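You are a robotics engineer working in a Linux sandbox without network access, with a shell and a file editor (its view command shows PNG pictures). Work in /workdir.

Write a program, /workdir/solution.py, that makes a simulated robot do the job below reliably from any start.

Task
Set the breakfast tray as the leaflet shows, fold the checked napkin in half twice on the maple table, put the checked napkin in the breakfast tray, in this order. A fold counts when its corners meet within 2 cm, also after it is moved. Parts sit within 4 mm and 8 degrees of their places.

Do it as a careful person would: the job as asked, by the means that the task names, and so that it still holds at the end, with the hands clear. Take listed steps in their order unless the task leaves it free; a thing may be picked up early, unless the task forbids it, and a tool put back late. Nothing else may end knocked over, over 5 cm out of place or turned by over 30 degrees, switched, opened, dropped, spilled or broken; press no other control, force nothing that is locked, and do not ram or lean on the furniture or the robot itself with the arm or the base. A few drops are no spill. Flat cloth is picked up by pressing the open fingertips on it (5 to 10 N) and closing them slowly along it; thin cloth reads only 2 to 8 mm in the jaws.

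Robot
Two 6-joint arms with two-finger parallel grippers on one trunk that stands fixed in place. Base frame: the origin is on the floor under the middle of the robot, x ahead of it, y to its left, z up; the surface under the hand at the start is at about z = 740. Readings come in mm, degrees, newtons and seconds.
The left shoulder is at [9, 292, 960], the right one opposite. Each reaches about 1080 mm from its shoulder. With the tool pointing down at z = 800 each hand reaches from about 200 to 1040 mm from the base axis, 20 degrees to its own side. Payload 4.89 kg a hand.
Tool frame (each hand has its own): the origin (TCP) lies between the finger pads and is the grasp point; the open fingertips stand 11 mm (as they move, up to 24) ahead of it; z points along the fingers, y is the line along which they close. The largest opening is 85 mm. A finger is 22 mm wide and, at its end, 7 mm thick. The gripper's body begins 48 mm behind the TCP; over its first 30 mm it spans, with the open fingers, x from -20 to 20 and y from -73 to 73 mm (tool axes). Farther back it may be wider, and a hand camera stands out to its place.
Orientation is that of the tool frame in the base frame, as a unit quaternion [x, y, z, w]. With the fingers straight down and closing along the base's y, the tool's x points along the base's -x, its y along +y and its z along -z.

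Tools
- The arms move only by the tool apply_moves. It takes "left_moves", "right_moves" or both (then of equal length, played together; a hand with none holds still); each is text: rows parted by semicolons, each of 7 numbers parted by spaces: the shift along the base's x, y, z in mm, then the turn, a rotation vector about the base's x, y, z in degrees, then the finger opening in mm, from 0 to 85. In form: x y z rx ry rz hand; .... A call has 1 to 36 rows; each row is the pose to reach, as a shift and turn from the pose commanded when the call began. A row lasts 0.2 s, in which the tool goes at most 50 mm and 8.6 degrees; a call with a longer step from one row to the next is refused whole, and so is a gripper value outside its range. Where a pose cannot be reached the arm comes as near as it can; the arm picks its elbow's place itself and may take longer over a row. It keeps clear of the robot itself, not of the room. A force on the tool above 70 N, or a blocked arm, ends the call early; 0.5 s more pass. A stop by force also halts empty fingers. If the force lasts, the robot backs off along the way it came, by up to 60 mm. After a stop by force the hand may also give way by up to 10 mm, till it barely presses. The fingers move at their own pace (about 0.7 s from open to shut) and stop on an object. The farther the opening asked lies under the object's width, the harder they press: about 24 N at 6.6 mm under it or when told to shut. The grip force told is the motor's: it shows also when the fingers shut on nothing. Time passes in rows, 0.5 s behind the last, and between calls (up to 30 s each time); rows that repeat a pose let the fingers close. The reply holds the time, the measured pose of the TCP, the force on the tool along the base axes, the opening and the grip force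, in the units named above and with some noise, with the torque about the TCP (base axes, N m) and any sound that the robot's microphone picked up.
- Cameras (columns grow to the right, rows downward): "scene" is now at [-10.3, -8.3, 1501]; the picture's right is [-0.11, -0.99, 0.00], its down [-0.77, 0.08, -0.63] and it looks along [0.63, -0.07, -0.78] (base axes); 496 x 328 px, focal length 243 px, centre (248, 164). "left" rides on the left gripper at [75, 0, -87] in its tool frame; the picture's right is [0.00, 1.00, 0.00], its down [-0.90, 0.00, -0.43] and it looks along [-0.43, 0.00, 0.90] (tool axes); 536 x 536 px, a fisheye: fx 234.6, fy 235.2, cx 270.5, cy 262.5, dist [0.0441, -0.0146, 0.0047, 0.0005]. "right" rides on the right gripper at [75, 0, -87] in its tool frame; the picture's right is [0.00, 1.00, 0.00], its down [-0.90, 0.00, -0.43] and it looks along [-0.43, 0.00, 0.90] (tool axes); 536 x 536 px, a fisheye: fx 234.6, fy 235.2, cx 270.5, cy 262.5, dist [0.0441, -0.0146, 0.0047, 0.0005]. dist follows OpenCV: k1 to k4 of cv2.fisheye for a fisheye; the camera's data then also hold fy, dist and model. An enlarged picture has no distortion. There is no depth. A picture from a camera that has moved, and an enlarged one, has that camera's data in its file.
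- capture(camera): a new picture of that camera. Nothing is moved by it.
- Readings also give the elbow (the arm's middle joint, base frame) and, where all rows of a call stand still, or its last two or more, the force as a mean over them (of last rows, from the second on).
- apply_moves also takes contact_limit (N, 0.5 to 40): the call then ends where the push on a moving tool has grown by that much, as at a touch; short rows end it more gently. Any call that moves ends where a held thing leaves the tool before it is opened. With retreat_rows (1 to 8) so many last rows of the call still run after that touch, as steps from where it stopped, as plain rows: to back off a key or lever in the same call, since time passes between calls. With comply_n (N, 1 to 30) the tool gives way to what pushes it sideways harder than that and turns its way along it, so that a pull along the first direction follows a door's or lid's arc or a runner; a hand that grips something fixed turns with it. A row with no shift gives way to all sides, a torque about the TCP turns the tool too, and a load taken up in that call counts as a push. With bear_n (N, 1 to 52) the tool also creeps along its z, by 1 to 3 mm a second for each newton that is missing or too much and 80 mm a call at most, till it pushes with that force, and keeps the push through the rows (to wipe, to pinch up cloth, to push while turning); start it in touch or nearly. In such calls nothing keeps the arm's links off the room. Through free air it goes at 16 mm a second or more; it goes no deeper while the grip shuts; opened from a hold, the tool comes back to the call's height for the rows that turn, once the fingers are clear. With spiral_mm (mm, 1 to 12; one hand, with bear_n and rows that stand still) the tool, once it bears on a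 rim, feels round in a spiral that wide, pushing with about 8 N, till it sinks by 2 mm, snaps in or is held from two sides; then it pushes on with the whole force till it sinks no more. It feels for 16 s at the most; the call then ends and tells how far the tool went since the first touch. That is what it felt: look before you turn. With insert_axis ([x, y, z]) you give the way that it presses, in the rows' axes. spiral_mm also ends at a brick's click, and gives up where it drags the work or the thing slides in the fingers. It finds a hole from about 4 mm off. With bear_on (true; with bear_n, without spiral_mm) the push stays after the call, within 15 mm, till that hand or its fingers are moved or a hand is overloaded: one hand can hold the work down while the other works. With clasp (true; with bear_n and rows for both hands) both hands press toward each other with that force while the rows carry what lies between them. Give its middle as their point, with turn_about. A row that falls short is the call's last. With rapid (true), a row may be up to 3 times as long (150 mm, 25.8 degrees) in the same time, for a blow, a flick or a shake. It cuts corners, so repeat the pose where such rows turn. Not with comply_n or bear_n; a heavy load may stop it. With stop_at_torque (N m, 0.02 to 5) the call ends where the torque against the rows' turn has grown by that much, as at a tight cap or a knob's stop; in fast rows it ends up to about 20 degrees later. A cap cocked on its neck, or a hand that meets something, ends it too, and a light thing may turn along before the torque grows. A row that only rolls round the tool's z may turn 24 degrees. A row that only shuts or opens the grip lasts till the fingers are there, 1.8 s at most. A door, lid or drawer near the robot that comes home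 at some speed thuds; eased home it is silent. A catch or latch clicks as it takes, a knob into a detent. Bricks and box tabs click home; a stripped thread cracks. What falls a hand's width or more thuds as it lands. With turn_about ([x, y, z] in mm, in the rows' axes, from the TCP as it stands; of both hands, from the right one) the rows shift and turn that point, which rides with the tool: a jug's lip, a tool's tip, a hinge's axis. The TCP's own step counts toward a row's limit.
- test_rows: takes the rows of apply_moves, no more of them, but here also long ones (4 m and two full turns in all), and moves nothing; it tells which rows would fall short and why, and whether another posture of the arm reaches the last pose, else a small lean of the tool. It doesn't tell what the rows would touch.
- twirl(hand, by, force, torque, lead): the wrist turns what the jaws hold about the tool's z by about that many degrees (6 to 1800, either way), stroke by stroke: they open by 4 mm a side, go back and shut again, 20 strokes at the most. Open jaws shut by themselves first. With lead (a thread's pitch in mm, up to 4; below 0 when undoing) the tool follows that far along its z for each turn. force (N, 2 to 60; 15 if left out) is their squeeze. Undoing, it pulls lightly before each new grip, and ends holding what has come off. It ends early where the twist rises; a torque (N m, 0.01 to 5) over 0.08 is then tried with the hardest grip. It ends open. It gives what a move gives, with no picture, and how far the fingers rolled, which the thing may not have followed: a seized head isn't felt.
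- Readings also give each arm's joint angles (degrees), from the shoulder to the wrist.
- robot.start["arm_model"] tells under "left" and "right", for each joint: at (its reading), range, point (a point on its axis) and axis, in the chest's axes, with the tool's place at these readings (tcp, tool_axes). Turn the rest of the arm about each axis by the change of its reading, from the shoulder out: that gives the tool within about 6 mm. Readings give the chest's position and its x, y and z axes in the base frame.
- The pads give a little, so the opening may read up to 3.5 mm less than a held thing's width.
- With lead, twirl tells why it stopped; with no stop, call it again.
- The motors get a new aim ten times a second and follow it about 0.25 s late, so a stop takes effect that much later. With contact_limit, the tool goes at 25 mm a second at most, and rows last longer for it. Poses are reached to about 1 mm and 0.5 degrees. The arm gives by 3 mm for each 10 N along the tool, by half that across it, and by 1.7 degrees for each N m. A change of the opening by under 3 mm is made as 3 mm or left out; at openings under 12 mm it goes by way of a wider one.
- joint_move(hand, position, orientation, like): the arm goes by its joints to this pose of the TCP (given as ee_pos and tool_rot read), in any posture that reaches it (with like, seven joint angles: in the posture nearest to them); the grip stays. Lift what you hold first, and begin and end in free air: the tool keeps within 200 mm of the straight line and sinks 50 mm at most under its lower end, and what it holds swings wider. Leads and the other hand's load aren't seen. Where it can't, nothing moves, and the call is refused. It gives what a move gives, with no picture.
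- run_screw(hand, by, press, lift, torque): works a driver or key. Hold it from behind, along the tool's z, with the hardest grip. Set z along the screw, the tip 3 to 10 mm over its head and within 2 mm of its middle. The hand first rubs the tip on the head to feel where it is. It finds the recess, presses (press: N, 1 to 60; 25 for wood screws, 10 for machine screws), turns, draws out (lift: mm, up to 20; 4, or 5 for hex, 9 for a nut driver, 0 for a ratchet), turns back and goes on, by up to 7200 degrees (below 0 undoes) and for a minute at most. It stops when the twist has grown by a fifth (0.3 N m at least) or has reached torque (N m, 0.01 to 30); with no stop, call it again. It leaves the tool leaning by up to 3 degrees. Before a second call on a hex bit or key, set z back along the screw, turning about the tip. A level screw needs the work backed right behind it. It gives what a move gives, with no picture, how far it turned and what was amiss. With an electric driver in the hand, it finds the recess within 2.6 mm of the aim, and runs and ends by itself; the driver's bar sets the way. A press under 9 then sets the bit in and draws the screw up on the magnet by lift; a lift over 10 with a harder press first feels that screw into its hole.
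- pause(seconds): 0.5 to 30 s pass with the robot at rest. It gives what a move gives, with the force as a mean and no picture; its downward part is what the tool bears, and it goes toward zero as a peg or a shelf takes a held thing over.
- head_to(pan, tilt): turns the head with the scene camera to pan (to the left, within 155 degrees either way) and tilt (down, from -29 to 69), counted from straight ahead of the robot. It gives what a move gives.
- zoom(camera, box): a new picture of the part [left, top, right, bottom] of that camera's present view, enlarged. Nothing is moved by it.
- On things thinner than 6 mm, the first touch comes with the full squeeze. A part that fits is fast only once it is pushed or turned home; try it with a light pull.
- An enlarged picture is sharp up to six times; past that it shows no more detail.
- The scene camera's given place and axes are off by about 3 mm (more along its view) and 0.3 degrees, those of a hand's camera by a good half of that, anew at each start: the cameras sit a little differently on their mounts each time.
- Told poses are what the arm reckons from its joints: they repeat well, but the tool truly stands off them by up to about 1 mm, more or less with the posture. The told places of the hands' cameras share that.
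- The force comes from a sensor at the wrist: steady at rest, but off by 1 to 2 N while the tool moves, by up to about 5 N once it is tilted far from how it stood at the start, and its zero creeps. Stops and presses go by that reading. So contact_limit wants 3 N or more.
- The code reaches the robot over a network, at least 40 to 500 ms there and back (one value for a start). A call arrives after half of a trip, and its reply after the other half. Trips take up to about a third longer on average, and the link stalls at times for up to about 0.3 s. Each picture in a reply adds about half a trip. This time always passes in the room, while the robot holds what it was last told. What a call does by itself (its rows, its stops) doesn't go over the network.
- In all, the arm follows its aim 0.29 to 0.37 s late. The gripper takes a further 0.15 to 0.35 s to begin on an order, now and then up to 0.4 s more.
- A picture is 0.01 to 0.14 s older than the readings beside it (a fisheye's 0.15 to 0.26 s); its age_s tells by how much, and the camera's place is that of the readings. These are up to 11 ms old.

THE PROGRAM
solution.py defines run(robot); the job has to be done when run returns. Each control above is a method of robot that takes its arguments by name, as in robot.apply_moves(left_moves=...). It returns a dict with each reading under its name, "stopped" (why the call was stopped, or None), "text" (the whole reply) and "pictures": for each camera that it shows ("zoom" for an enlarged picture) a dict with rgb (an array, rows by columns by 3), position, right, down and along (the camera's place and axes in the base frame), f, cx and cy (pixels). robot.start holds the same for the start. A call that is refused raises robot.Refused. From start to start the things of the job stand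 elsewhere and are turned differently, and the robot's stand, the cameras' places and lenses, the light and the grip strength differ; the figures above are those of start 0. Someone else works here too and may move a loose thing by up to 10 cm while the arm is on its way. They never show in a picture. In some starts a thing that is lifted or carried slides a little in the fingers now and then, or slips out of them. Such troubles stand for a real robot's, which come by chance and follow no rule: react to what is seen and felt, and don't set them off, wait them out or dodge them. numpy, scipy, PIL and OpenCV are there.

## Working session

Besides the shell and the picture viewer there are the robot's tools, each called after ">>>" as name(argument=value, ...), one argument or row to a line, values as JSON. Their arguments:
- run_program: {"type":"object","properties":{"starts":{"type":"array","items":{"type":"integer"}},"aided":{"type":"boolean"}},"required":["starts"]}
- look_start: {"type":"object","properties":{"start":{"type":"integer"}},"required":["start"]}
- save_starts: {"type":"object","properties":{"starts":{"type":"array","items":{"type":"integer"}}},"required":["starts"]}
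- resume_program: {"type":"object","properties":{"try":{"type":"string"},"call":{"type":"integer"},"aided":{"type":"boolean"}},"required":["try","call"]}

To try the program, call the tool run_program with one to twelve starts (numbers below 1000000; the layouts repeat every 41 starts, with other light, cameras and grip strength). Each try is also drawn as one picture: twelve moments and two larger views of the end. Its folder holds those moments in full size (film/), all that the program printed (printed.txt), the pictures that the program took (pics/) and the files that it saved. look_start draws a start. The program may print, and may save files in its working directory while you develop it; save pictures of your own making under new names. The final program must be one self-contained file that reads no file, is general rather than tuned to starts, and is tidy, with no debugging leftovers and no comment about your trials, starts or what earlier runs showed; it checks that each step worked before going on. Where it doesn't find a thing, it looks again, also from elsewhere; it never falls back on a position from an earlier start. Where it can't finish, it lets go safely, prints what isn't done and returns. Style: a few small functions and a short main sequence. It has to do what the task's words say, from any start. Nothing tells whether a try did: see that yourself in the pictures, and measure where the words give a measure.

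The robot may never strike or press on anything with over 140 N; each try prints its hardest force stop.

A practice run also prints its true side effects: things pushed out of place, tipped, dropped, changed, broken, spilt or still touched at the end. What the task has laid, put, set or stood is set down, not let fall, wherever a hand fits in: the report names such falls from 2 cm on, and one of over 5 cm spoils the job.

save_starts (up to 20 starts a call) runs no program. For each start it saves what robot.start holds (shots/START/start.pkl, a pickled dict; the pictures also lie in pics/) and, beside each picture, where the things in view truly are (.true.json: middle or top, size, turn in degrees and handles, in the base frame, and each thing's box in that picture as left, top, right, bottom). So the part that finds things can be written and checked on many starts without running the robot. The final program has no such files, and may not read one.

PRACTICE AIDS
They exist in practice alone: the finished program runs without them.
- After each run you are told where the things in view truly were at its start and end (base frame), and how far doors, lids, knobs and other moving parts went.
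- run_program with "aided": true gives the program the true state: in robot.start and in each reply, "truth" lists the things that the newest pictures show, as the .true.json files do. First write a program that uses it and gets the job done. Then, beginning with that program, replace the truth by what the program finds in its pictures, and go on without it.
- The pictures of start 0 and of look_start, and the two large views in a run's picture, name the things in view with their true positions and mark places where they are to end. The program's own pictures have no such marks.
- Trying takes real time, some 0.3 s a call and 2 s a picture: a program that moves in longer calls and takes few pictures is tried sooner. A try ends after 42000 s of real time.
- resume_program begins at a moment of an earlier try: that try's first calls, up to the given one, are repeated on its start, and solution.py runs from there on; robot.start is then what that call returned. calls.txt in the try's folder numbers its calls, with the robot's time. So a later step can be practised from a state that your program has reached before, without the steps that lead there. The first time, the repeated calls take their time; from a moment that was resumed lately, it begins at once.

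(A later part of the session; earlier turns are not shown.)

```bash
cd /workdir && cat src/c_see.py src/e_napkin.py
```

```text
# ---------------------------------------------------------------- seeing the napkin

SIDE = 293.0    # length of the napkin's side
CHECK = 33.5    # period of its pattern
BORDER = 4.4    # a hem runs this far outside the middle of a stripe
WHOLE = 7.5     # the tip of a corner that lies flat is nearer than this to the outline
ROUGH = 20.0    # the same measure for a corner that is only guessed at
ACROSS = np.linspace(2, 2 + CHECK, 16, endpoint=False)


@dataclass
class Corner:
    """A square corner; the cloth lies between its side `first` and the side left of that.

    `flaw` is how much of its tip is missing, as when it is curled.
    """
    tip: np.ndarray
    first: np.ndarray
    flaw: float = 0.0

    @property
    def second(self):
        return perp(self.first)

    @property
    def inward(self):
        return unit(self.first + self.second)


@dataclass
class Hem:
    """A straight piece of the napkin's own border, with the cloth on its left."""
    start: np.ndarray
    end: np.ndarray
    quality: float

    @property
    def along(self):
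        return unit(self.end - self.start)

    @property
    def length(self):
        return dist(self.start, self.end)


def cloth_mask(top):
    """Where the napkin is. Its colours lie on one curve from white to yellow; wood is redder."""
    lit = top.seen & (top.light > -1.3)
    tint = np.clip(top.yellow, -0.3, 0.7)
    curve = np.array([-0.23, 0.36, -0.055])
    dots = morph(lit & (top.yellow > 0.26) & (top.red - np.polyval(curve, tint) < 0.07), cv2.MORPH_OPEN, 2 / top.scale)
    dots &= largest(away(dots) * top.scale < 24, dots)
    if dots.sum() * top.scale ** 2 < 400:
        return None
    gap = away(dots) * top.scale
    core = morph(dots, cv2.MORPH_CLOSE, 20 / top.scale) & lit
    curve[1:] += np.polyfit(tint[core], (top.red - np.polyval(curve, tint))[core], 1)
    shade = top.light - blur(top.light * dots, 14 / top.scale) / (blur(dots, 14 / top.scale) + 1e-12)
    features = np.dstack([70 + 900 * (top.red - np.polyval(curve, tint)),
                          120 + 150 * np.minimum(top.yellow, -0.22), 120 + 25 * np.clip(shade, -3, 0.2)])
    labels = np.where((gap > 32) | ~top.seen, cv2.GC_BGD, cv2.GC_PR_BGD).astype(np.uint8)
    labels[core | (lit & (gap < 24) & (features[..., 0] < 88) & (shade > -0.3))] = cv2.GC_PR_FGD
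    labels[morph(dots, cv2.MORPH_ERODE, 2 / top.scale) | morph(core, cv2.MORPH_ERODE, 10 / top.scale)] = cv2.GC_FGD
    box = ndimage.find_objects((gap < 48).astype(int))[0]
    part = np.ascontiguousarray(labels[box])
    cv2.setRNGSeed(0)
    cv2.grabCut(np.ascontiguousarray(features[box].clip(0, 255).astype(np.uint8)), part, None,
                np.zeros((1, 65)), np.zeros((1, 65)), 2, cv2.GC_INIT_WITH_MASK)
    labels[box] = part
    return ndimage.binary_fill_holes(largest(morph(labels & 1, cv2.MORPH_OPEN, 2 / top.scale)))


def straight_runs(outline, tolerance=4.0, least=45):
    count, ring, runs, last = len(outline), np.vstack([outline, outline]), [], 0
    for first in range(count):
        last, grew = max(last, first + 2), False
        while last + 1 < first + count:
            chord = ring[first:last + 2] - ring[first]
            if np.abs(chord @ perp(chord[-1])).max() >= tolerance * np.linalg.norm(chord[-1]):
                break
            last, grew = last + 1, True
        if grew and dist(ring[last], ring[first]) >= least:
            runs.append(ring[first:last + 1])
    return runs


def hem_offset(wave):
    """How far a hem lies from the line at which the phase of the stripes was taken."""
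    return wrap(np.angle(wave) * CHECK / (2 * np.pi) - BORDER, CHECK / 2)


class Cloth:
    """The napkin in a top view: its outline, hems and corners."""

    def __init__(self, top, mask):
        self.top, self.mask = top, mask.astype(np.float32)
        self.pattern = np.clip(1 - np.exp(-top.yellow - 0.24), 0, 0.62)
        self.pattern /= np.percentile(self.pattern[mask], 90)
        self.centre = top.world(np.argwhere(mask).mean(0))
        self.openness = mask.sum() * (top.scale / SIDE) ** 2
        self.outline = self.trace(mask)
        self.hems = self.find_hems()
        self.corners = self.find_corners()

    def trace(self, mask, spacing=3.0):
        contour = max(cv2.findContours(mask.astype(np.uint8), cv2.RETR_EXTERNAL, cv2.CHAIN_APPROX_NONE)[0], key=len)
        ring = self.top.world(ndimage.gaussian_filter1d(contour[:, 0, ::-1].astype(float), 2, axis=0, mode='wrap'))
        if cv2.contourArea(ring.astype(np.float32), oriented=True) < 0:
            ring = ring[::-1]
        ring = np.vstack([ring, ring[:1]])
        run = np.r_[0, np.cumsum(np.linalg.norm(np.diff(ring, axis=0), axis=1))]
        return np.stack([np.interp(np.arange(0, run[-1], spacing), run, c) for c in ring.T], 1)

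    def covers(self, xy):
        return self.top.at(self.mask, xy) > 0.5

    def gap(self, xy):
        return np.linalg.norm(self.outline - xy, axis=1).min()

    def weave(self, origin, along, lengths, depths=ACROSS):
        """Complex amplitudes of the stripes that run along a strip and of those that cross it."""
        strip = self.top.at(self.pattern, origin + lengths[:, None, None] * along + depths[None, :, None] * perp(along))
        strip = (strip - strip.mean()) / 0.16
        return (np.mean(strip * np.exp(2j * np.pi * depths / CHECK)[None, :]),
                np.mean(strip * np.exp(2j * np.pi * lengths / CHECK)[:, None]))

    def hem_along(self, run):
        """The hem that a straight run of the outline follows; None where it is a mere fold."""
        middle = run[2:-2].mean(0)
        along = np.linalg.svd(run[2:-2] - middle, full_matrices=False)[2][0]
        along *= np.sign(along @ (run[-1] - run[0]))
        lengths = np.arange((run[0] - middle) @ along, (run[-1] - middle) @ along, 2.0)
        waves = {turn: self.weave(middle, heading(bearing(along) + turn), lengths)[0] for turn in range(-10, 11)}
        turn = max(waves, key=lambda t: abs(waves[t]))
        wave = waves[turn]
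        if abs(wave) < 0.55 or abs(hem_offset(wave)) > 4 or abs(np.radians(turn)) * np.ptp(lengths) > 9:
            return None
        along = heading(bearing(along) + turn)
        line = middle + perp(along) * hem_offset(wave) + np.arange(lengths[0] - 25, lengths[-1] + 25)[:, None] * along
        line = line[largest(self.covers(line + 7 * perp(along)) & ~self.covers(line - 9 * perp(along)))]
        return Hem(line[0], line[-1], abs(wave)) if len(line) > 40 else None

    def corner_at(self, guess, first_side):
        """The napkin's own corner near a place, if the cloth lies flat there, left of `first_side`."""
        sides = [heading(bearing(first_side) + turn) for turn in range(-12, 13, 2)]
        x = max(sides, key=lambda side: np.abs(self.weave(guess, side, ACROSS)).sum())
        y, waves = perp(x), np.array(self.weave(guess, x, ACROSS))
        if np.abs(waves).min() < 0.55 or np.abs(hem_offset(waves)).max() > 5.5:
            return None
        corner = guess + y * hem_offset(waves[0]) + x * hem_offset(waves[1])
        out = np.arange(10, 45, 3.0)[:, None]
        inside, outside = (self.covers(corner + np.vstack([out * x + d * y, out * y + d * x])).mean() for d in (6, -6))
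        return Corner(corner, x, self.gap(corner)) if inside > 0.9 and outside < 0.1 else None

    def find_corners(self):
        """The napkin's own corners: those seen as such, and those where two hems would meet."""
        found = [self.corner_at(*end) for hem in self.hems for end in ((hem.start, hem.along), (hem.end, perp(hem.along)))]
        for before, after in permutations(self.hems, 2):
            if perp(before.along) @ after.along > 0.95:
                tip = before.end + before.along * np.linalg.solve(np.c_[before.along, after.along], after.start - before.end)[0]
                if max(dist(tip, before.end), dist(tip, after.start)) < 50:
                    found.append(Corner(tip, after.along, max(WHOLE, self.gap(tip))))
        kept = []
        for corner in filter(None, found):
            if all(dist(corner.tip, known.tip) > 20 for known in kept):
                kept.append(corner)
        return kept

    def yellow_hems(self, corner):
        """How many of a corner's hems run along a yellow stripe; that differs by one between neighbouring corners."""
        offsets = np.angle(self.weave(corner.tip, corner.first, ACROSS)) * CHECK / (2 * np.pi) - BORDER
        return int(np.sum(np.abs(wrap(offsets, CHECK)) < CHECK / 4))

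    def rough_corner(self, hem, way):
        """Where the cloth ends along a hem's line, behind its start (1) or past its end (-1), taken as a corner."""
        along, inward = way * hem.along, perp(hem.along)
        known = [corner for corner in self.corners if dist(corner.tip, (hem.start, hem.end)[way < 0]) < 50]
        if known:
            return known[0]
        steps = np.mgrid[-220:30:3, -12:36:3].reshape(2, -1).T
        tips = (hem.start, hem.end)[way < 0] + steps @ np.array([along, inward])
        room = self.covers(tips[:, None] + np.array([(4, 28), (14, 4), (34, 4), (14, 52)]) @ np.array([along, inward])).all(1)
        return Corner(tips[np.argmin(np.where(room, steps @ (1, 1.3), np.inf))], along if way > 0 else inward, ROUGH)

    def outer_corner(self, guess, first_side):
        """The square corner of the outline near a place, whether hems or folds make it."""
        ring, outward = self.outline, -unit(first_side + perp(first_side))
        near = np.linalg.norm(ring - guess, axis=1) < 70
        if not near.any():
            return None
        ring = np.roll(ring, -np.argmax(np.where(near, ring @ outward, -np.inf)), 0)
        ahead, behind = ring[4:22], ring[-21:-3]

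        def misfit(x):
            offsets = np.r_[ahead @ perp(x) - np.median(ahead @ perp(x)), behind @ x - np.median(behind @ x)]
            return np.abs(offsets).mean()

        x = min((heading(bearing(first_side) + turn) for turn in range(-25, 26)), key=misfit)
        tip = x * np.median(behind @ x) + perp(x) * np.median(ahead @ perp(x))
        return Corner(tip, x, self.gap(tip)) if misfit(x) < 4 else None

    def box(self):
        """The corners of the rectangle that fits the outline best, and how far most of the outline strays from it."""
        ring, tangents = self.outline, np.roll(self.outline, -3, 0) - np.roll(self.outline, 3, 0)
        tangents = tangents @ (1, 1j)
        yaw = np.degrees(np.angle(np.sum(tangents ** 4))) / 4
        sides = [heading(yaw + 90 * k) for k in range(4)]
        lines = [np.median(ring[np.abs(np.angle(tangents / (side @ (1, 1j)))) < np.pi / 4] @ perp(side)) for side in sides]
        depth = np.min([ring @ perp(side) - line for side, line in zip(sides, lines)], 0)
        return ([Corner(perp(sides[k]) * lines[k] + perp(sides[k - 1]) * lines[k - 1], sides[k]) for k in range(4)],
                np.percentile(np.abs(depth), 92))

    def find_hems(self):
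        found, kept = filter(None, map(self.hem_along, straight_runs(self.outline))), []
        for hem in sorted(found, key=lambda h: -h.length * min(h.quality, 0.9)):
            middle = (hem.start + hem.end) / 2
            if not any(k.along @ hem.along > 0.9 and 0 < (middle - k.start) @ k.along < k.length for k in kept):
                kept.append(hem)
        return kept


def see_edge(cloth, guess):
    """Where along x the table's front edge runs, from the step in brightness and colour beside the napkin."""
    top = cloth.top
    band = np.abs(top.origin[0] + np.arange(len(top.light)) * top.scale - guess) < 22
    bare = ~morph(cloth.mask, cv2.MORPH_DILATE, 12)[band].any(0) & top.seen[band].all(0)
    if not band.any() or bare.sum() * top.scale < 40:
        return guess
    step = sum(np.abs(np.median(np.gradient(image[:, bare], axis=0), axis=1)) for image in (top.light, top.red, top.yellow))
    return top.world((np.argmax(blur(step[:, None], 1)[:, 0] * band), 0))[0]


def see_cloth(pictures, centre, half, z=TABLE + 2, scale=1.0):
    top = Top(pictures, centre, half, z, scale)
    mask = cloth_mask(top)
    return Cloth(top, mask) if mask is not None and mask.sum() * scale ** 2 > 1500 else None


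# ---------------------------------------------------------------- the napkin's steps

def find_napkin(rig, xy, half):
    """The whole napkin in one view; it is looked for at a place first, then all over the table."""
    for _ in range(4):
        cloth = look_down(rig, xy, half)
        if cloth and np.abs(cloth.outline - xy).max() < half - 6:
            return cloth
        cloth = cloth or see_cloth(survey(rig), MIDDLE, 700, scale=2.0)
        if cloth:
            xy, half = (cloth.outline.min(0) + cloth.outline.max(0)) / 2, 250
    raise Trouble('the napkin is not to be seen')


def take(rig, steps):
    """Pinch the napkin with both hands and lift it a little; tells whether both hold it."""
    rig.travel(**together(steps[:-1]))
    if grasp(rig, steps[-1]):
        rig.move(**raised(steps[-1], 130))
    if len(holding(rig)) < 2:
        rig.insist(**raised(steps[-1], 20))
        let_go(rig, HANDS)
    return len(holding(rig)) == 2


def swing(rig, lane, hold, turn, flaw):
    """Lay the napkin out from the side that is held, folded in half if it hangs true; tells whether it was folded."""
    span = hoist(rig, lane, hold, turn)

    def stance(middle, height, turn=0.0):
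        return abreast(middle, span, height, turn)

    if len(holding(rig)) == 1:
        hand, = holding(rig)
        trail_out(rig, lane, hand, SIGN[hand] * (1 if turn == hold.turn else -1))
        return False
    if not hold.straight or turn != hold.turn or span < SIDE - 55 or max(c.flaw for c in hold.corners) > flaw:
        draw_on(rig, lane, stance, 230)
    elif tips := lay_out(rig, lane, stance, SIDE, 210, (flaw - 2, flaw)):
        fold_over(rig, stance, tips)
        unpinch(rig, HANDS)
        return True
    lay_down(rig, lane, stance)
    return False


class Spreader:
    """Opens the napkin bit by bit till it can be folded, and changes its ways when they lead nowhere."""

    def __init__(self, rig, bench):
        self.rig, self.bench, self.dice, self.history = rig, bench, np.random.default_rng(0), []

    def tired_of(self, step, times):
        return self.history[-times:] == [step] * times

    def trail(self, cloth):
        chance = 40 + 70 * self.history[-4:].count('trail')
        options = [(promise + self.dice.uniform(0, chance), *rest) for promise, *rest in tips(cloth, self.bench)]
        self.history.append('trail')
        lift_by_tip(self.rig, self.bench.lane, options)

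    def choose(self, cloth):
        """The most promising hold that both hands can reach, and how they get to it."""
        options = []
        if self.bench.tray.depth(cloth.centre) < 0 and cloth.openness > 0.3 and not self.tired_of('miss', 3):
            options += [] if self.tired_of('swing', 4) else side_holds(cloth)
            options += [] if self.tired_of('lay', 4) else corner_holds(cloth)
        options = [hold for hold in options if hold.feasible(cloth, self.bench)]
        chance = 150 if self.tired_of('miss', 1) else 10
        options.sort(key=lambda hold: -hold.promise - self.dice.uniform(0, chance))
        while options:
            hold = options[0]
            if way_in := approach(self.rig, hold):
                return hold, *way_in
            options = [other for other in options if dist(other.places, hold.places) > 40]
        return None

    def step(self, cloth):
        """Handle the napkin once; tells whether that folded it, and where it should be now."""
        rig, lane, choice = self.rig, self.bench.lane, self.choose(cloth)
        if choice is None:
            self.trail(cloth)
            return False, lane + (130, 0)
        hold, turn, steps = choice
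        if not take(rig, steps):
            self.history.append('miss')
            return False, cloth.centre
        if not all(hold.corners):
            self.history.append('lay')
            return False, lay_sideways(rig, lane, hold, turn)
        self.history.append('swing')
        return swing(rig, lane, hold, turn, min(10 + self.history.count('swing'), 15)), lane + (130, 0)


def clear_heap(rig, bench, spreader, pictures):
    """Trail the crumpled napkin to the front of the table, where it is out of the way of the parts."""
    heap = see_cloth(pictures, MIDDLE, 700, scale=2.0)
    view = heap.centre if heap else MIDDLE, 150
    for _ in range(5):
        cloth = find_napkin(rig, *view)
        if cloth.centre[0] < bench.front[0] + 200:
            bench.front[0] = see_edge(cloth, bench.front[0])
            return
        spreader.trail(cloth)
        view = bench.lane + (130, 0), 250
    raise Trouble('the napkin cannot be drawn out')


def draw_aside(rig, edge, corners):
    """Slide the once folded napkin along the front edge to where the left hand can take its right end."""
    centre = np.mean([corner.tip for corner in corners], 0)
    shift = np.array([min(0.0, edge + 125 - centre[0]), ASIDE + SIDE / 2 - centre[1]])
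    along = max((corner.first for corner in corners), key=lambda way: way[1])
    if shift[1] < 30:
        return corners
    slide(rig, centre + 90 * along, bearing(along) - 90, centre + shift + (0, 90), 0)
    return neat(look_down(rig, centre + shift, 190), SIDE, SIDE / 2, 14)


def take_end(rig, tip, far, edge):
    """Take the end of the once folded napkin: the open corners by their faces, the crease in a pinch.

    Tells the places of the two grips, if both hold.
    """
    rig.travel(right=pose((edge + 200, -200), TOUCH + HANG, 90))
    near = take_corner(rig, 'left', tip, edge, 0.8)
    if near is None:
        return None
    inward = unit(far - tip)
    crease, yaw = far - SPINE * inward + REACH * perp(inward), bearing(inward) + 180
    ways = {'right': fingers_at(crease, 0, yaw)}
    rig.travel(right=[fingers_at(crease + (60, 0), 220, yaw), raised(ways, 110, GAPE)['right']])
    if grasp(rig, ways, (7, 10, 10)):
        return near, crease
    slip_out(rig, 'left', -heading(SCOOP))
    return None


def fold_again(rig, bench, corners):
    """Make the second fold, in the gap between the trays; tells whether it was made, and where the napkin should be."""
    corners = draw_aside(rig, bench.front[0], corners)
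    jutting = corners and push_to_edge(rig, 'left', bench.front[0], corners, JUT)
    grips = jutting and take_end(rig, *jutting)
    if not grips:
        return False, np.array([bench.front[0] + 90, ASIDE + SIDE / 2])
    tip, far, edge = jutting
    inward, width = unit(far - tip), dist(far, tip)
    margin, reach = (grips[0] - tip) @ inward, (grips[0] - tip) @ perp(inward)

    def stance(middle, height, turn=0.0):
        side, aloft = heading(turn + 90), np.clip((height - 25) / 75, 0, 1)
        left = middle + (width / 2 - margin) * side + (reach + 4 - REACH + 14 * aloft) * heading(turn)
        return {'left': fingers_at(left, height + 1 + (42 - reach) * aloft, turn - 90, 25, 45 * (1 - aloft)),
                'right': fingers_at(middle - (width / 2 - SPINE) * side, height, turn + 90,
                                    12 * abs(np.sin(np.radians(turn))))}

    lane, depth = np.array([edge, bench.front[1] - 25]), max(225, LEANING + 160 - edge)
    start, end, turn = np.mean(grips, 0) + (50, 20), lane + (80, 0), bearing(inward) + 90
    rig.insist(step=30, **together([stance(start + k * (end - start), 130 + k * (HANG - 130), turn * (1 - k))
                                    for k in np.linspace(0, 1, 5)]))
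    corner, crease = (lay_out(rig, lane, stance, width, depth, (16, 19, 22))
                      or [lane + (depth - 178, y) for y in (width / 2, -width / 2)])
    fold_over(rig, stance, [crease + d * unit(corner - crease) for d in (width - 3, -3)])
    unpinch(rig, ['right'])
    slip_out(rig, 'left', -heading(rig.pose('left')[3] + 90))
    return True, lane + (depth - 105, 0)


def stow(rig, bench, corners, attempt):
    """Carry the twice folded napkin to the tray by its open corner; tells where the napkin should be now."""
    centre = np.mean([corner.tip for corner in corners], 0)
    if bench.tray.depth(centre) > 0:
        slide(rig, centre, outward(centre), bench.tray.middle, outward(centre))
        return bench.tray.middle
    jutting = push_to_edge(rig, 'right', bench.front[0], corners, JUT + 3 + 5 * min(attempt, 2))
    spot = take_corner(rig, 'right', jutting[0], jutting[2], STACK if attempt < 3 else 0.8) if jutting else None
    if spot is None:
        return np.array([bench.front[0] + 70, -ASIDE - SIDE / 4])
    ahead = heading(-SCOOP)
    rig.insist(step=25, right=[under('right', spot + 25 * ahead, 70, 35, 0),
                               fingers_at(spot + 110 * ahead, 200, 90 - SCOOP), pose(z=TOUCH + HANG)])
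    lay_in_tray(rig, bench.tray)
    return bench.tray.middle


def in_tray(rig, bench, corners):
    find_tray_again(rig, bench)
    return min(bench.tray.depth(corner.tip) for corner in corners) > 0


def fold_and_stow(rig, bench, spreader):
    """Go on from whatever state the napkin is seen in, till it lies in the tray, folded twice."""
    folds, place, attempt = 0, bench.lane + (130, 0), 0
    for _ in range(60):
        cloth, before = find_napkin(rig, place, (250, 210, 150)[folds]), folds
        corners = folds and attempt < 6 and neat(cloth, SIDE / folds + folds, SIDE / 2, 11)
        if not corners:
            folded, place = spreader.step(cloth)
            folds, before = int(folded), None
        elif folds == 1:
            folded, place = fold_again(rig, bench, corners)
            folds += folded
        elif in_tray(rig, bench, corners):
            return
        else:
            place = stow(rig, bench, corners, attempt)
        attempt = attempt + 1 if folds == before else 0
    raise Trouble('the napkin is not folded twice and laid in the tray')
```

```bash
cd /workdir && cat src/d_act.py
```

```text
# ---------------------------------------------------------------- handling the napkin

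GAPE = 42.0             # opening at the start of a pinch
REACH = GAPE / 2 + 7    # a pinch is centred this far inside the hem, so both fingertips stand on the cloth
MARGIN = 15.0           # and this far from the corner beside it
SPINE = 8.0             # or this far from a crease, so the fingers take the crease itself
NEAREST = 113.0         # least distance between the two hands
HANG = 300.0            # height from which the napkin hangs free
JUT = 24.0              # how far the folded napkin stands out over the table's edge to be gripped
SCOOP = 50.0            # the fingers come at it there this far turned to their hand's own side
ASIDE = 118.0           # and at least this far from the middle, where the arm has room
LEANING = 445.0         # a hand can lean back toward the trunk from this far ahead
THIN = 4.6              # a pinch of few layers reads less than this
STACK = 2.6             # four layers, gripped by their faces, read more than this
PRESS = 4.0             # force with which fingertips flatten or slide the cloth


@dataclass
class Hold:
    """Two pinches on one border, in the order that has the cloth on the left.

    Each is a place and the border's direction there. `corners` holds, in the same order,
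    the napkin's corner at each pinch, or None.
    """
    places: tuple
    directions: tuple
    corners: tuple
    merit: float

    @property
    def span(self):
        return dist(*self.places)

    @property
    def turn(self):
        """Heading from the border into the cloth."""
        return float(wrap(bearing(self.places[0] - self.places[1]) - 90, 360))

    @property
    def straight(self):
        """Whether it is at two well seen corners with a straight side between them."""
        chord = unit(self.places[1] - self.places[0])
        return (all(self.corners) and max(corner.flaw for corner in self.corners) < ROUGH
                and self.span > SIDE - 80 and min(way @ chord for way in self.directions) > 0.92)

    @property
    def promise(self):
        skew = max(abs(wrap(bearing(way) - self.turn - 90, 180)) for way in self.directions)
        flaws = sum(corner.flaw for corner in self.corners if corner)
        return self.merit + 100 * self.straight - 0.2 * abs(self.turn) - skew - flaws

    def feasible(self, cloth, bench):
        return all(bench.free(place, perp(along)) and cloth.covers(place + np.outer((-10, 20), perp(along))).all()
                   for place, along in zip(self.places, self.directions))


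def grip_place(corner, along, inward):
    """Where a corner is pinched, by its side `along`."""
    return corner.tip + (MARGIN + 0.7 * max(0.0, corner.flaw - 5)) * along + REACH * inward


def side_hold(a, b, merit):
    """The hold at two corners, each by that of its sides which leads toward the other."""
    sides = [max(((c.first, c.second), (c.second, c.first)), key=lambda side: side[0] @ (other.tip - c.tip))
             for c, other in ((a, b), (b, a))]
    return Hold((grip_place(a, *sides[0]), grip_place(b, *sides[1])), (sides[0][0], -sides[1][0]), (a, b), merit)


def side_holds(cloth):
    """Holds at two neighbouring corners, or, on a napkin that lies well open, at both ends of a long hem."""
    found = [side_hold(a, b, 300) for a, b in permutations(cloth.corners, 2)
             if (cloth.yellow_hems(a) - cloth.yellow_hems(b)) % 2 and 160 < dist(a.tip, b.tip) < SIDE + 12
             and perp(b.tip - a.tip) @ (cloth.centre - a.tip) > 0]
    for hem in cloth.hems if cloth.openness > 0.53 else ():
        a, b = cloth.rough_corner(hem, 1), cloth.rough_corner(hem, -1)
        if hem.length > 80 and SIDE - 75 < dist(a.tip, b.tip) < SIDE + 12:
            found.append(side_hold(a, b, 225 + hem.length / 4))
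    return found


def corner_holds(cloth):
    """Holds at a corner, or else at the end of a hem, and at a place of the outline half a side away."""
    ends = [(corner, way, 200 if corner.flaw < WHOLE else 170) for corner in cloth.corners for way in (1, -1)]
    for hem in cloth.hems if cloth.openness > 0.48 else ():
        ends += [(Corner(tip, first, ROUGH), way, dist(tip, cloth.centre) - 100)
                 for tip, first, way in ((hem.start, hem.along, 1), (hem.end, perp(hem.along), -1)) if hem.length > 135]
    ring, found = cloth.outline, []
    tangents = np.roll(ring, -6, 0) - np.roll(ring, 6, 0)
    for corner, way, merit in ends:
        along, inward = (corner.first, corner.second)[::way]
        offsets = (ring - corner.tip) @ (along + 1j * inward)
        angles, place = np.angle(offsets, deg=True), grip_place(corner, along, inward)
        for k in np.flatnonzero((-10 < angles) & (angles < 30) & (np.abs(np.abs(offsets) - 145) < 25))[::3]:
            border = unit(tangents[k])
            other = ring[k] + REACH * perp(border)
            if way * border @ along > 0.8 and 108 < dist(place, other) < 150:
                found.append(Hold((place, other)[::way], (way * along, border)[::way], (corner, None)[::way],
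                                  merit - 2 * abs(angles[k]) - abs(dist(place, other) - 138) / 2))
    return found


def tips(cloth, bench):
    """Places to lift the napkin by with one hand: how promising each is, and the way into the cloth from it."""
    options = [(dist(c.tip, cloth.centre) + 110 - 4 * c.flaw, c.tip + 45 * c.inward, c.inward) for c in cloth.corners]
    ring = cloth.outline
    for tip, before, after in zip(ring[::3], np.roll(ring, 12, 0)[::3], np.roll(ring, -12, 0)[::3]):
        inward = perp(unit(after - before))
        if cloth.covers(tip + 45 * inward):
            options.append((dist(tip, cloth.centre) + ((before + after) - 2 * tip) @ inward - 50, tip + 30 * inward, inward))
    return [(promise, spot, inward) for promise, spot, inward in options
            if bench.free(spot, inward) and dist(spot, ARM_BASE['right']) < 890]


def look_down(rig, xy, half=230):
    """Look at a square of the table with the right hand's camera."""
    rig.travel(left=pose(PARK['left'], HIGH, 0, 0, 0, 85), right=pose(xy + (50, 0), TABLE + 1.9 * half, 0, 0, 0, 85))
    return see_cloth(rig.tiles('right', xy, half), xy, half)


def fingers_at(xy, height, yaw, tilt=0.0, lean=0.0):
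    """The way point that has the tips of nearly shut fingers at a height above the table."""
    return aim(np.array([*xy, TABLE + height]), TOUCH - TABLE, yaw, tilt, lean=lean)


def abreast(middle, span, height, turn=0.0):
    """Way points for two hands that hold a border, cameras outward. They lean apart where the wrists would meet."""
    tilt = max(0.0, NEAREST + 120 * np.sin(np.radians(turn)) ** 2 - span) / 9
    side = heading(turn + 90) * span / 2
    return {'left': fingers_at(middle + side, height, turn - 90, tilt),
            'right': fingers_at(middle - side, height, turn + 90, tilt)}


def together(steps):
    return {hand: [step[hand] for step in steps] for hand in steps[0]}


def raised(ways, height, grip=KEEP):
    return {hand: np.r_[way[:2], way[2] + height, way[3:6], grip] for hand, way in ways.items()}


def stroke(rig, hands, start, end, force):
    """Let a push on the table build up, then move the fingers at an even pace.

    The slight rocking keeps the rows at their normal length.
    """
    def row(hand, opening, rock):
        way = rig.pose(hand)
        return pose(z=way[2] + finger_length(opening) - finger_length(start), yaw=way[3] + 0.6 * rock, grip=opening)

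    openings = [start, start, *np.linspace(start, end, int(abs(end - start) / 5) + 1)]
    rig.move(bear_n=force, **{hand: [row(hand, gap, k % 2 == 0) for k, gap in enumerate(openings)] for hand in hands})


def pinch(rig, ways, clearance, force):
    """Press open fingertips on the cloth and close them."""
    rig.move(**together([raised(ways, 45, GAPE), raised(ways, clearance)]))
    rig.move(contact_limit=4, **raised(ways, -13))
    stroke(rig, ways, GAPE, 0, force)


def unpinch(rig, hands):
    """Undo a pinch: the fingertips press lightly and draw the ridge flat as they open."""
    rig.move(contact_limit=3, **{hand: pose(z=TOUCH - 8) for hand in hands})
    stroke(rig, hands, 0, GAPE, PRESS)
    rig.move(step=30, **{hand: pose(z=TOUCH + 70) for hand in hands})


def let_go(rig, hands):
    rig.move(**{hand: pose(grip=GAPE) for hand in hands})
    rig.move(step=30, **{hand: pose(z=TOUCH + 110) for hand in hands})


def holding(rig):
    return [hand for hand in HANDS if rig.grip[hand] < 1 and rig.width(hand) > 0.8]


def grasp(rig, ways, forces=(7, 10)):
    """Pinch, and again more firmly, till every hand feels cloth."""
    missed = ways
    for force in forces:
        pinch(rig, missed, 9, force)
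        missed = {hand: way for hand, way in missed.items() if hand not in holding(rig)}
        if not missed:
            return True
        unpinch(rig, missed)
    return False


def trail_out(rig, lane, hand, side):
    """Trail the napkin along the table from the place that one hand holds; it starts on the given side."""
    other = HANDS[hand == 'left']
    start, end = (lane + (130, y * side) for y in (210, -210))
    rig.insist(**{hand: pose(z=TOUCH + 300), other: [pose(z=HIGH, grip=85), pose(PARK[other], HIGH, 0, 0, 0)]})
    rig.insist(**{hand: [fingers_at(start, 350, 0), pose(), fingers_at(end, 10, 0)]})
    unpinch(rig, [hand])


def lift_by_tip(rig, lane, options):
    """Trail the napkin out with the right hand, by the best of some places where the fingers get few layers."""
    if not options:
        raise Trouble('the napkin lies where the fingers cannot get at it')
    for spare in (1, 0):
        _, spot, inward = max(options, key=lambda option: option[0])
        options = [option for option in options if dist(option[1], spot) > 70]
        yaw = easy_yaw('right', spot, bearing(inward) - 90)
        ways = {'right': fingers_at(spot, 0, yaw)}
        rig.travel(**raised(ways, 150, GAPE))
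        pinch(rig, ways, 24, 7)
        if holding(rig) and (rig.width('right') < THIN or not spare or not options):
            return trail_out(rig, lane, 'right', np.sign(inward @ heading(yaw + 90)))
        let_go(rig, ['right'])
        if not options:
            break


def approach(rig, hold):
    """How both hands can stand over a hold, turned its way or the opposite way, and the way points to it."""
    middle = np.mean(hold.places, 0)
    for turn, order in ((hold.turn, (0, 1)), (wrap(hold.turn + 180, 360), (1, 0))):
        ways = abreast(middle, hold.span, 0, turn)
        for hand, k in zip(HANDS, order):
            ways[hand][3] += wrap(bearing(hold.directions[k]) - ways[hand][3], 180)
        steps = [abreast(middle, 340, 220), abreast(middle, 290, 190, turn), raised(ways, 110, GAPE), ways]
        if abs(turn) < 105 and rig.reaches(**together(steps)):
            return turn, steps
    return None


def lay_sideways(rig, lane, hold, turn):
    """Trail the napkin along the front edge with the held corner in front, so that a whole side comes to lie there.

    Tells where the napkin should be now.
    """
    side = 1 if hold.corners[0] else -1
    final = 85 * side * (1 if turn == hold.turn else -1)
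    middle, depth = np.mean(hold.places, 0), lane[0] + 60 + hold.span / 2
    start, end = (np.array([depth, side * y - 40 * np.sign(final)]) for y in (190, -190))
    rig.insist(**together([abreast(middle, hold.span, 250, turn)]
                          + [abreast(middle + k * (start - middle), hold.span, 335, turn + k * (0.8 * final - turn))
                             for k in (0, 0.2, 0.4, 0.6, 0.8, 1, 1, 1)]))
    rig.insist(step=30, **abreast(end, hold.span, 10, final))
    unpinch(rig, holding(rig))
    return end + (55, side * 125)


def hoist(rig, lane, hold, turn):
    """Lift the napkin by a side till it hangs and draw the hands apart till the side is taut; tells their distance."""
    start, end = np.mean(hold.places, 0), lane + (80, 0)
    taut = SIDE - sum(abs((place - corner.tip) @ way) for place, way, corner in zip(hold.places, hold.directions, hold.corners))
    span = taut if taut < hold.span + 10 else hold.span
    rig.insist(**together([abreast(start + k * (end - start), hold.span + k * (span - hold.span),
                                   130 + k * (HANG - 130), turn * (1 - k)) for k in np.linspace(0, 1, 5)]))
    if span < taut and len(holding(rig)) == 2:
        if rig.move(step=2.5, contact_limit=4, **abreast(end, taut, HANG)):
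            return dist(rig.position('left'), rig.position('right')) - 6
    return taut


def draw_on(rig, lane, stance, depth):
    """Draw the lower half of the hanging napkin onto the table over the front edge, which smooths it."""
    rig.insist(**together([stance(lane + (-10, 0), HANG), stance(lane + (-10, 0), 185)]))
    rig.insist(step=28, **together([stance(lane + (x, 0), z) for x, z in ((140, 185), (210, 105), (depth, 105))]))


def lay_down(rig, lane, stance):
    """Leave the held border on the napkin, well behind the one that lies in front."""
    rig.insist(step=30, **together([stance(lane + (x, 0), z) for x, z in ((230, 100), (205, 50), (168, 14))]))
    unpinch(rig, HANDS)


def trailing_corners(rig, middle, length, flaw):
    """The two corners that lie on the table near a place while the opposite border is held; the left one first."""
    tips = []
    for hand, first_side in (('left', heading(-90)), ('right', heading(0))):
        guess = middle + (0, SIGN[hand] * length / 2)
        cloth = see_cloth([rig.zoom(hand, guess, 90)], guess, 90)
        corner = cloth and cloth.outer_corner(guess, first_side)
        if not corner or corner.flaw > flaw:
            return None
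        tips.append(corner.tip)
    return tips if abs(dist(*tips) - length) < flaw + 2 else None


def lay_out(rig, lane, stance, length, depth, flaws):
    """Draw the hanging napkin onto the table, and anew while its lower corners do not lie true; tells where they lie."""
    for attempt, flaw in enumerate(flaws):
        if attempt:
            rig.insist(**together([stance(lane + (x, 0), HANG) for x in (depth - 90, 40)]))
        draw_on(rig, lane, stance, depth)
        if len(holding(rig)) < 2:
            break
        if tips := trailing_corners(rig, lane + (depth - 170, 0), length, flaw):
            return tips
    return None


def fold_over(rig, stance, tips):
    """Bring the held corners down on two lying ones."""
    middle, turn = np.mean(tips, 0), bearing(tips[0] - tips[1]) - 90
    rig.insist(step=20, **together([stance(middle + x * heading(turn), z, turn)
                                    for x, z in ((120, 95), (60, 55), (REACH - 2, 25), (REACH - 2, 10))]))


def slip_out(rig, hand, outward):
    """Let go of a corner that is held by its faces: the finger on top opens, the other is drawn out from under it."""
    way = rig.pose(hand)
    across = attitude(way).apply([0, 1, 0])
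    opened = way[:3] - 7 * across * np.sign(across[:2] @ outward)
    rig.move(**{hand: pose(opened[:2], opened[2], grip=14)})
    rig.move(step=10, **{hand: [pose(opened[:2] + d * outward, opened[2] + z) for d, z in ((0, 0), (18, 3), (30, 22))]})
    rig.move(**{hand: pose(z=way[2] + 100, lean=0)})


def neat(cloth, length, width, slack):
    """The corners of the napkin if it lies as a rectangle of that size."""
    if cloth is None:
        return None
    corners, stray = cloth.box()
    sides = sorted(dist(corners[k].tip, corners[k + 1].tip) for k in range(2))
    return corners if max(abs(sides[1] - length), abs(sides[0] - width), stray) < slack else None


def slide(rig, spot, yaw, goal, turned):
    """Press two fingertips on the folded napkin and slide it, to the front first, where nothing is in the way."""
    ways = {'right': fingers_at(spot, 0, yaw)}
    rig.travel(**raised(ways, 90, 80))
    rig.move(**raised(ways, 4))
    rig.move(contact_limit=3, **raised(ways, -20))
    bend = (min(spot[0], goal[0] + 40), spot[1])
    rig.move(step=12, bear_n=PRESS, right=[pose(spot), pose(bend), pose(goal, yaw=turned)])
    rig.move(step=30, right=pose(z=TOUCH + 60))


def push_to_edge(rig, hand, edge, corners, jut):
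    """Slide the folded napkin till the near corner that a hand is to take juts out, a little aslant so that it droops less.

    Tells where that corner and the one behind it are, and where along x the edge runs.
    """
    side, skew, width, measured = SIGN[hand], -14 * SIGN[hand], None, False
    for _ in range(5):
        inward = max((corner.first for corner in corners), key=lambda way: way[0])
        tips = np.array([corner.tip for corner in corners])
        far, width = tips[np.argmax(tips @ (inward - side * perp(inward)))], width or np.ptp(tips @ inward)
        tip = far - width * inward
        if measured and abs(edge - tip[0] - jut) < 4 and side * tip[1] > ASIDE - 10:
            return tip, far, edge
        goal, ahead = np.array([edge - jut, side * ASIDE]), heading(skew)
        slide(rig, tip + 75 * inward + side * 70 * perp(inward), bearing(inward),
              goal + 75 * ahead + side * 70 * perp(ahead), skew)
        length = np.ptp(tips @ perp(inward))
        cloth = look_down(rig, goal + 70 * ahead + side * length / 2 * perp(ahead), 60 + length / 2)
        corners = neat(cloth, length, width - 3, 14)
        if not corners:
            break
        edge, measured = see_edge(cloth, edge), True
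    return None


def under(hand, xy, height, lean, opening):
    """The way point of a leaning hand that has its lower fingertip at a place."""
    side = SIGN[hand]
    way = pose(xy, TABLE + height, side * (SCOOP - 90), 0, side * lean, opening)
    way[:3] -= attitude(way).apply([0, -side * opening / 2, finger_length(opening)])
    return way


def take_corner(rig, hand, tip, edge, least):
    """Grip a jutting corner by its faces; tells where the fingertips are, if what they hold is thick enough."""
    ahead, spot = heading(SIGN[hand] * SCOOP), np.array([edge - 11.5, tip[1] + SIGN[hand] * 19])
    for lean in (55, 50, 45, 40):
        steps = [under(hand, spot, 110, 0, 75)] + [under(hand, spot - back * ahead, z, lean, 75)
                                                   for back, z in ((20, 50), (42, 10), (42, -30), (14, -34))]
        if rig.reaches(**{hand: steps}):
            break
    rig.travel(**{hand: steps[:2]})
    rig.move(step=25, **{hand: steps[2:]})
    for _ in range(3):
        rise = [under(hand, spot - (out, 0), z, lean, opening)
                for out, z, opening in [(0, -30, 72), *np.linspace((0, -18, 56), (3, 2, 33), 4)]]
        if not rig.move(contact_limit=4, **{hand: rise}):
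            break
        spot = spot - (4, 0)
    spot = spot - (3, 0)
    rig.move(**{hand: [under(hand, spot, 2, lean, opening) for opening in (22, 11, 0)]})
    if rig.width(hand) > least:
        return spot
    rig.move(**{hand: under(hand, spot, 0, lean, 30)})
    rig.move(step=25, **{hand: [under(hand, spot - 45 * ahead, 0, lean, 30), under(hand, spot, 110, 0, 30)]})
    return None


def lay_in_tray(rig, tray):
    """Trail the hanging napkin across the tray's floor, away from the block and the same face up as it lay.

    The hand leans back at the end as far as the arm allows, so the corner is not bent.
    """
    length, floor = SIDE / 2 ** 0.5 - 24, FLOOR - TABLE
    ahead = outward(tray.middle)
    turns = [wrap(tray.yaw + a - ahead + 120, 360) - 120 for a in (45, 135)]
    for lean, turn in product((40, 25, 0), sorted(turns, key=abs)):
        back = heading(ahead + turn)
        ways = [fingers_at(tray.middle + (share * length - 72) * back, floor + height, ahead + turn + 90, lean=-lean * slant)
                for share, height, slant in ((1.1, HANG, 0), (1.1, length + 15, 0), (0.3, 0.25 * length, 0.8), (0, 9, 1))]
        if rig.reaches(right=ways):
            break
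    rig.insist(step=30, right=[*ways[:2], pose(), pose()])
    rig.insist(step=20, right=ways[2:])
    slip_out(rig, 'right', -back)
```

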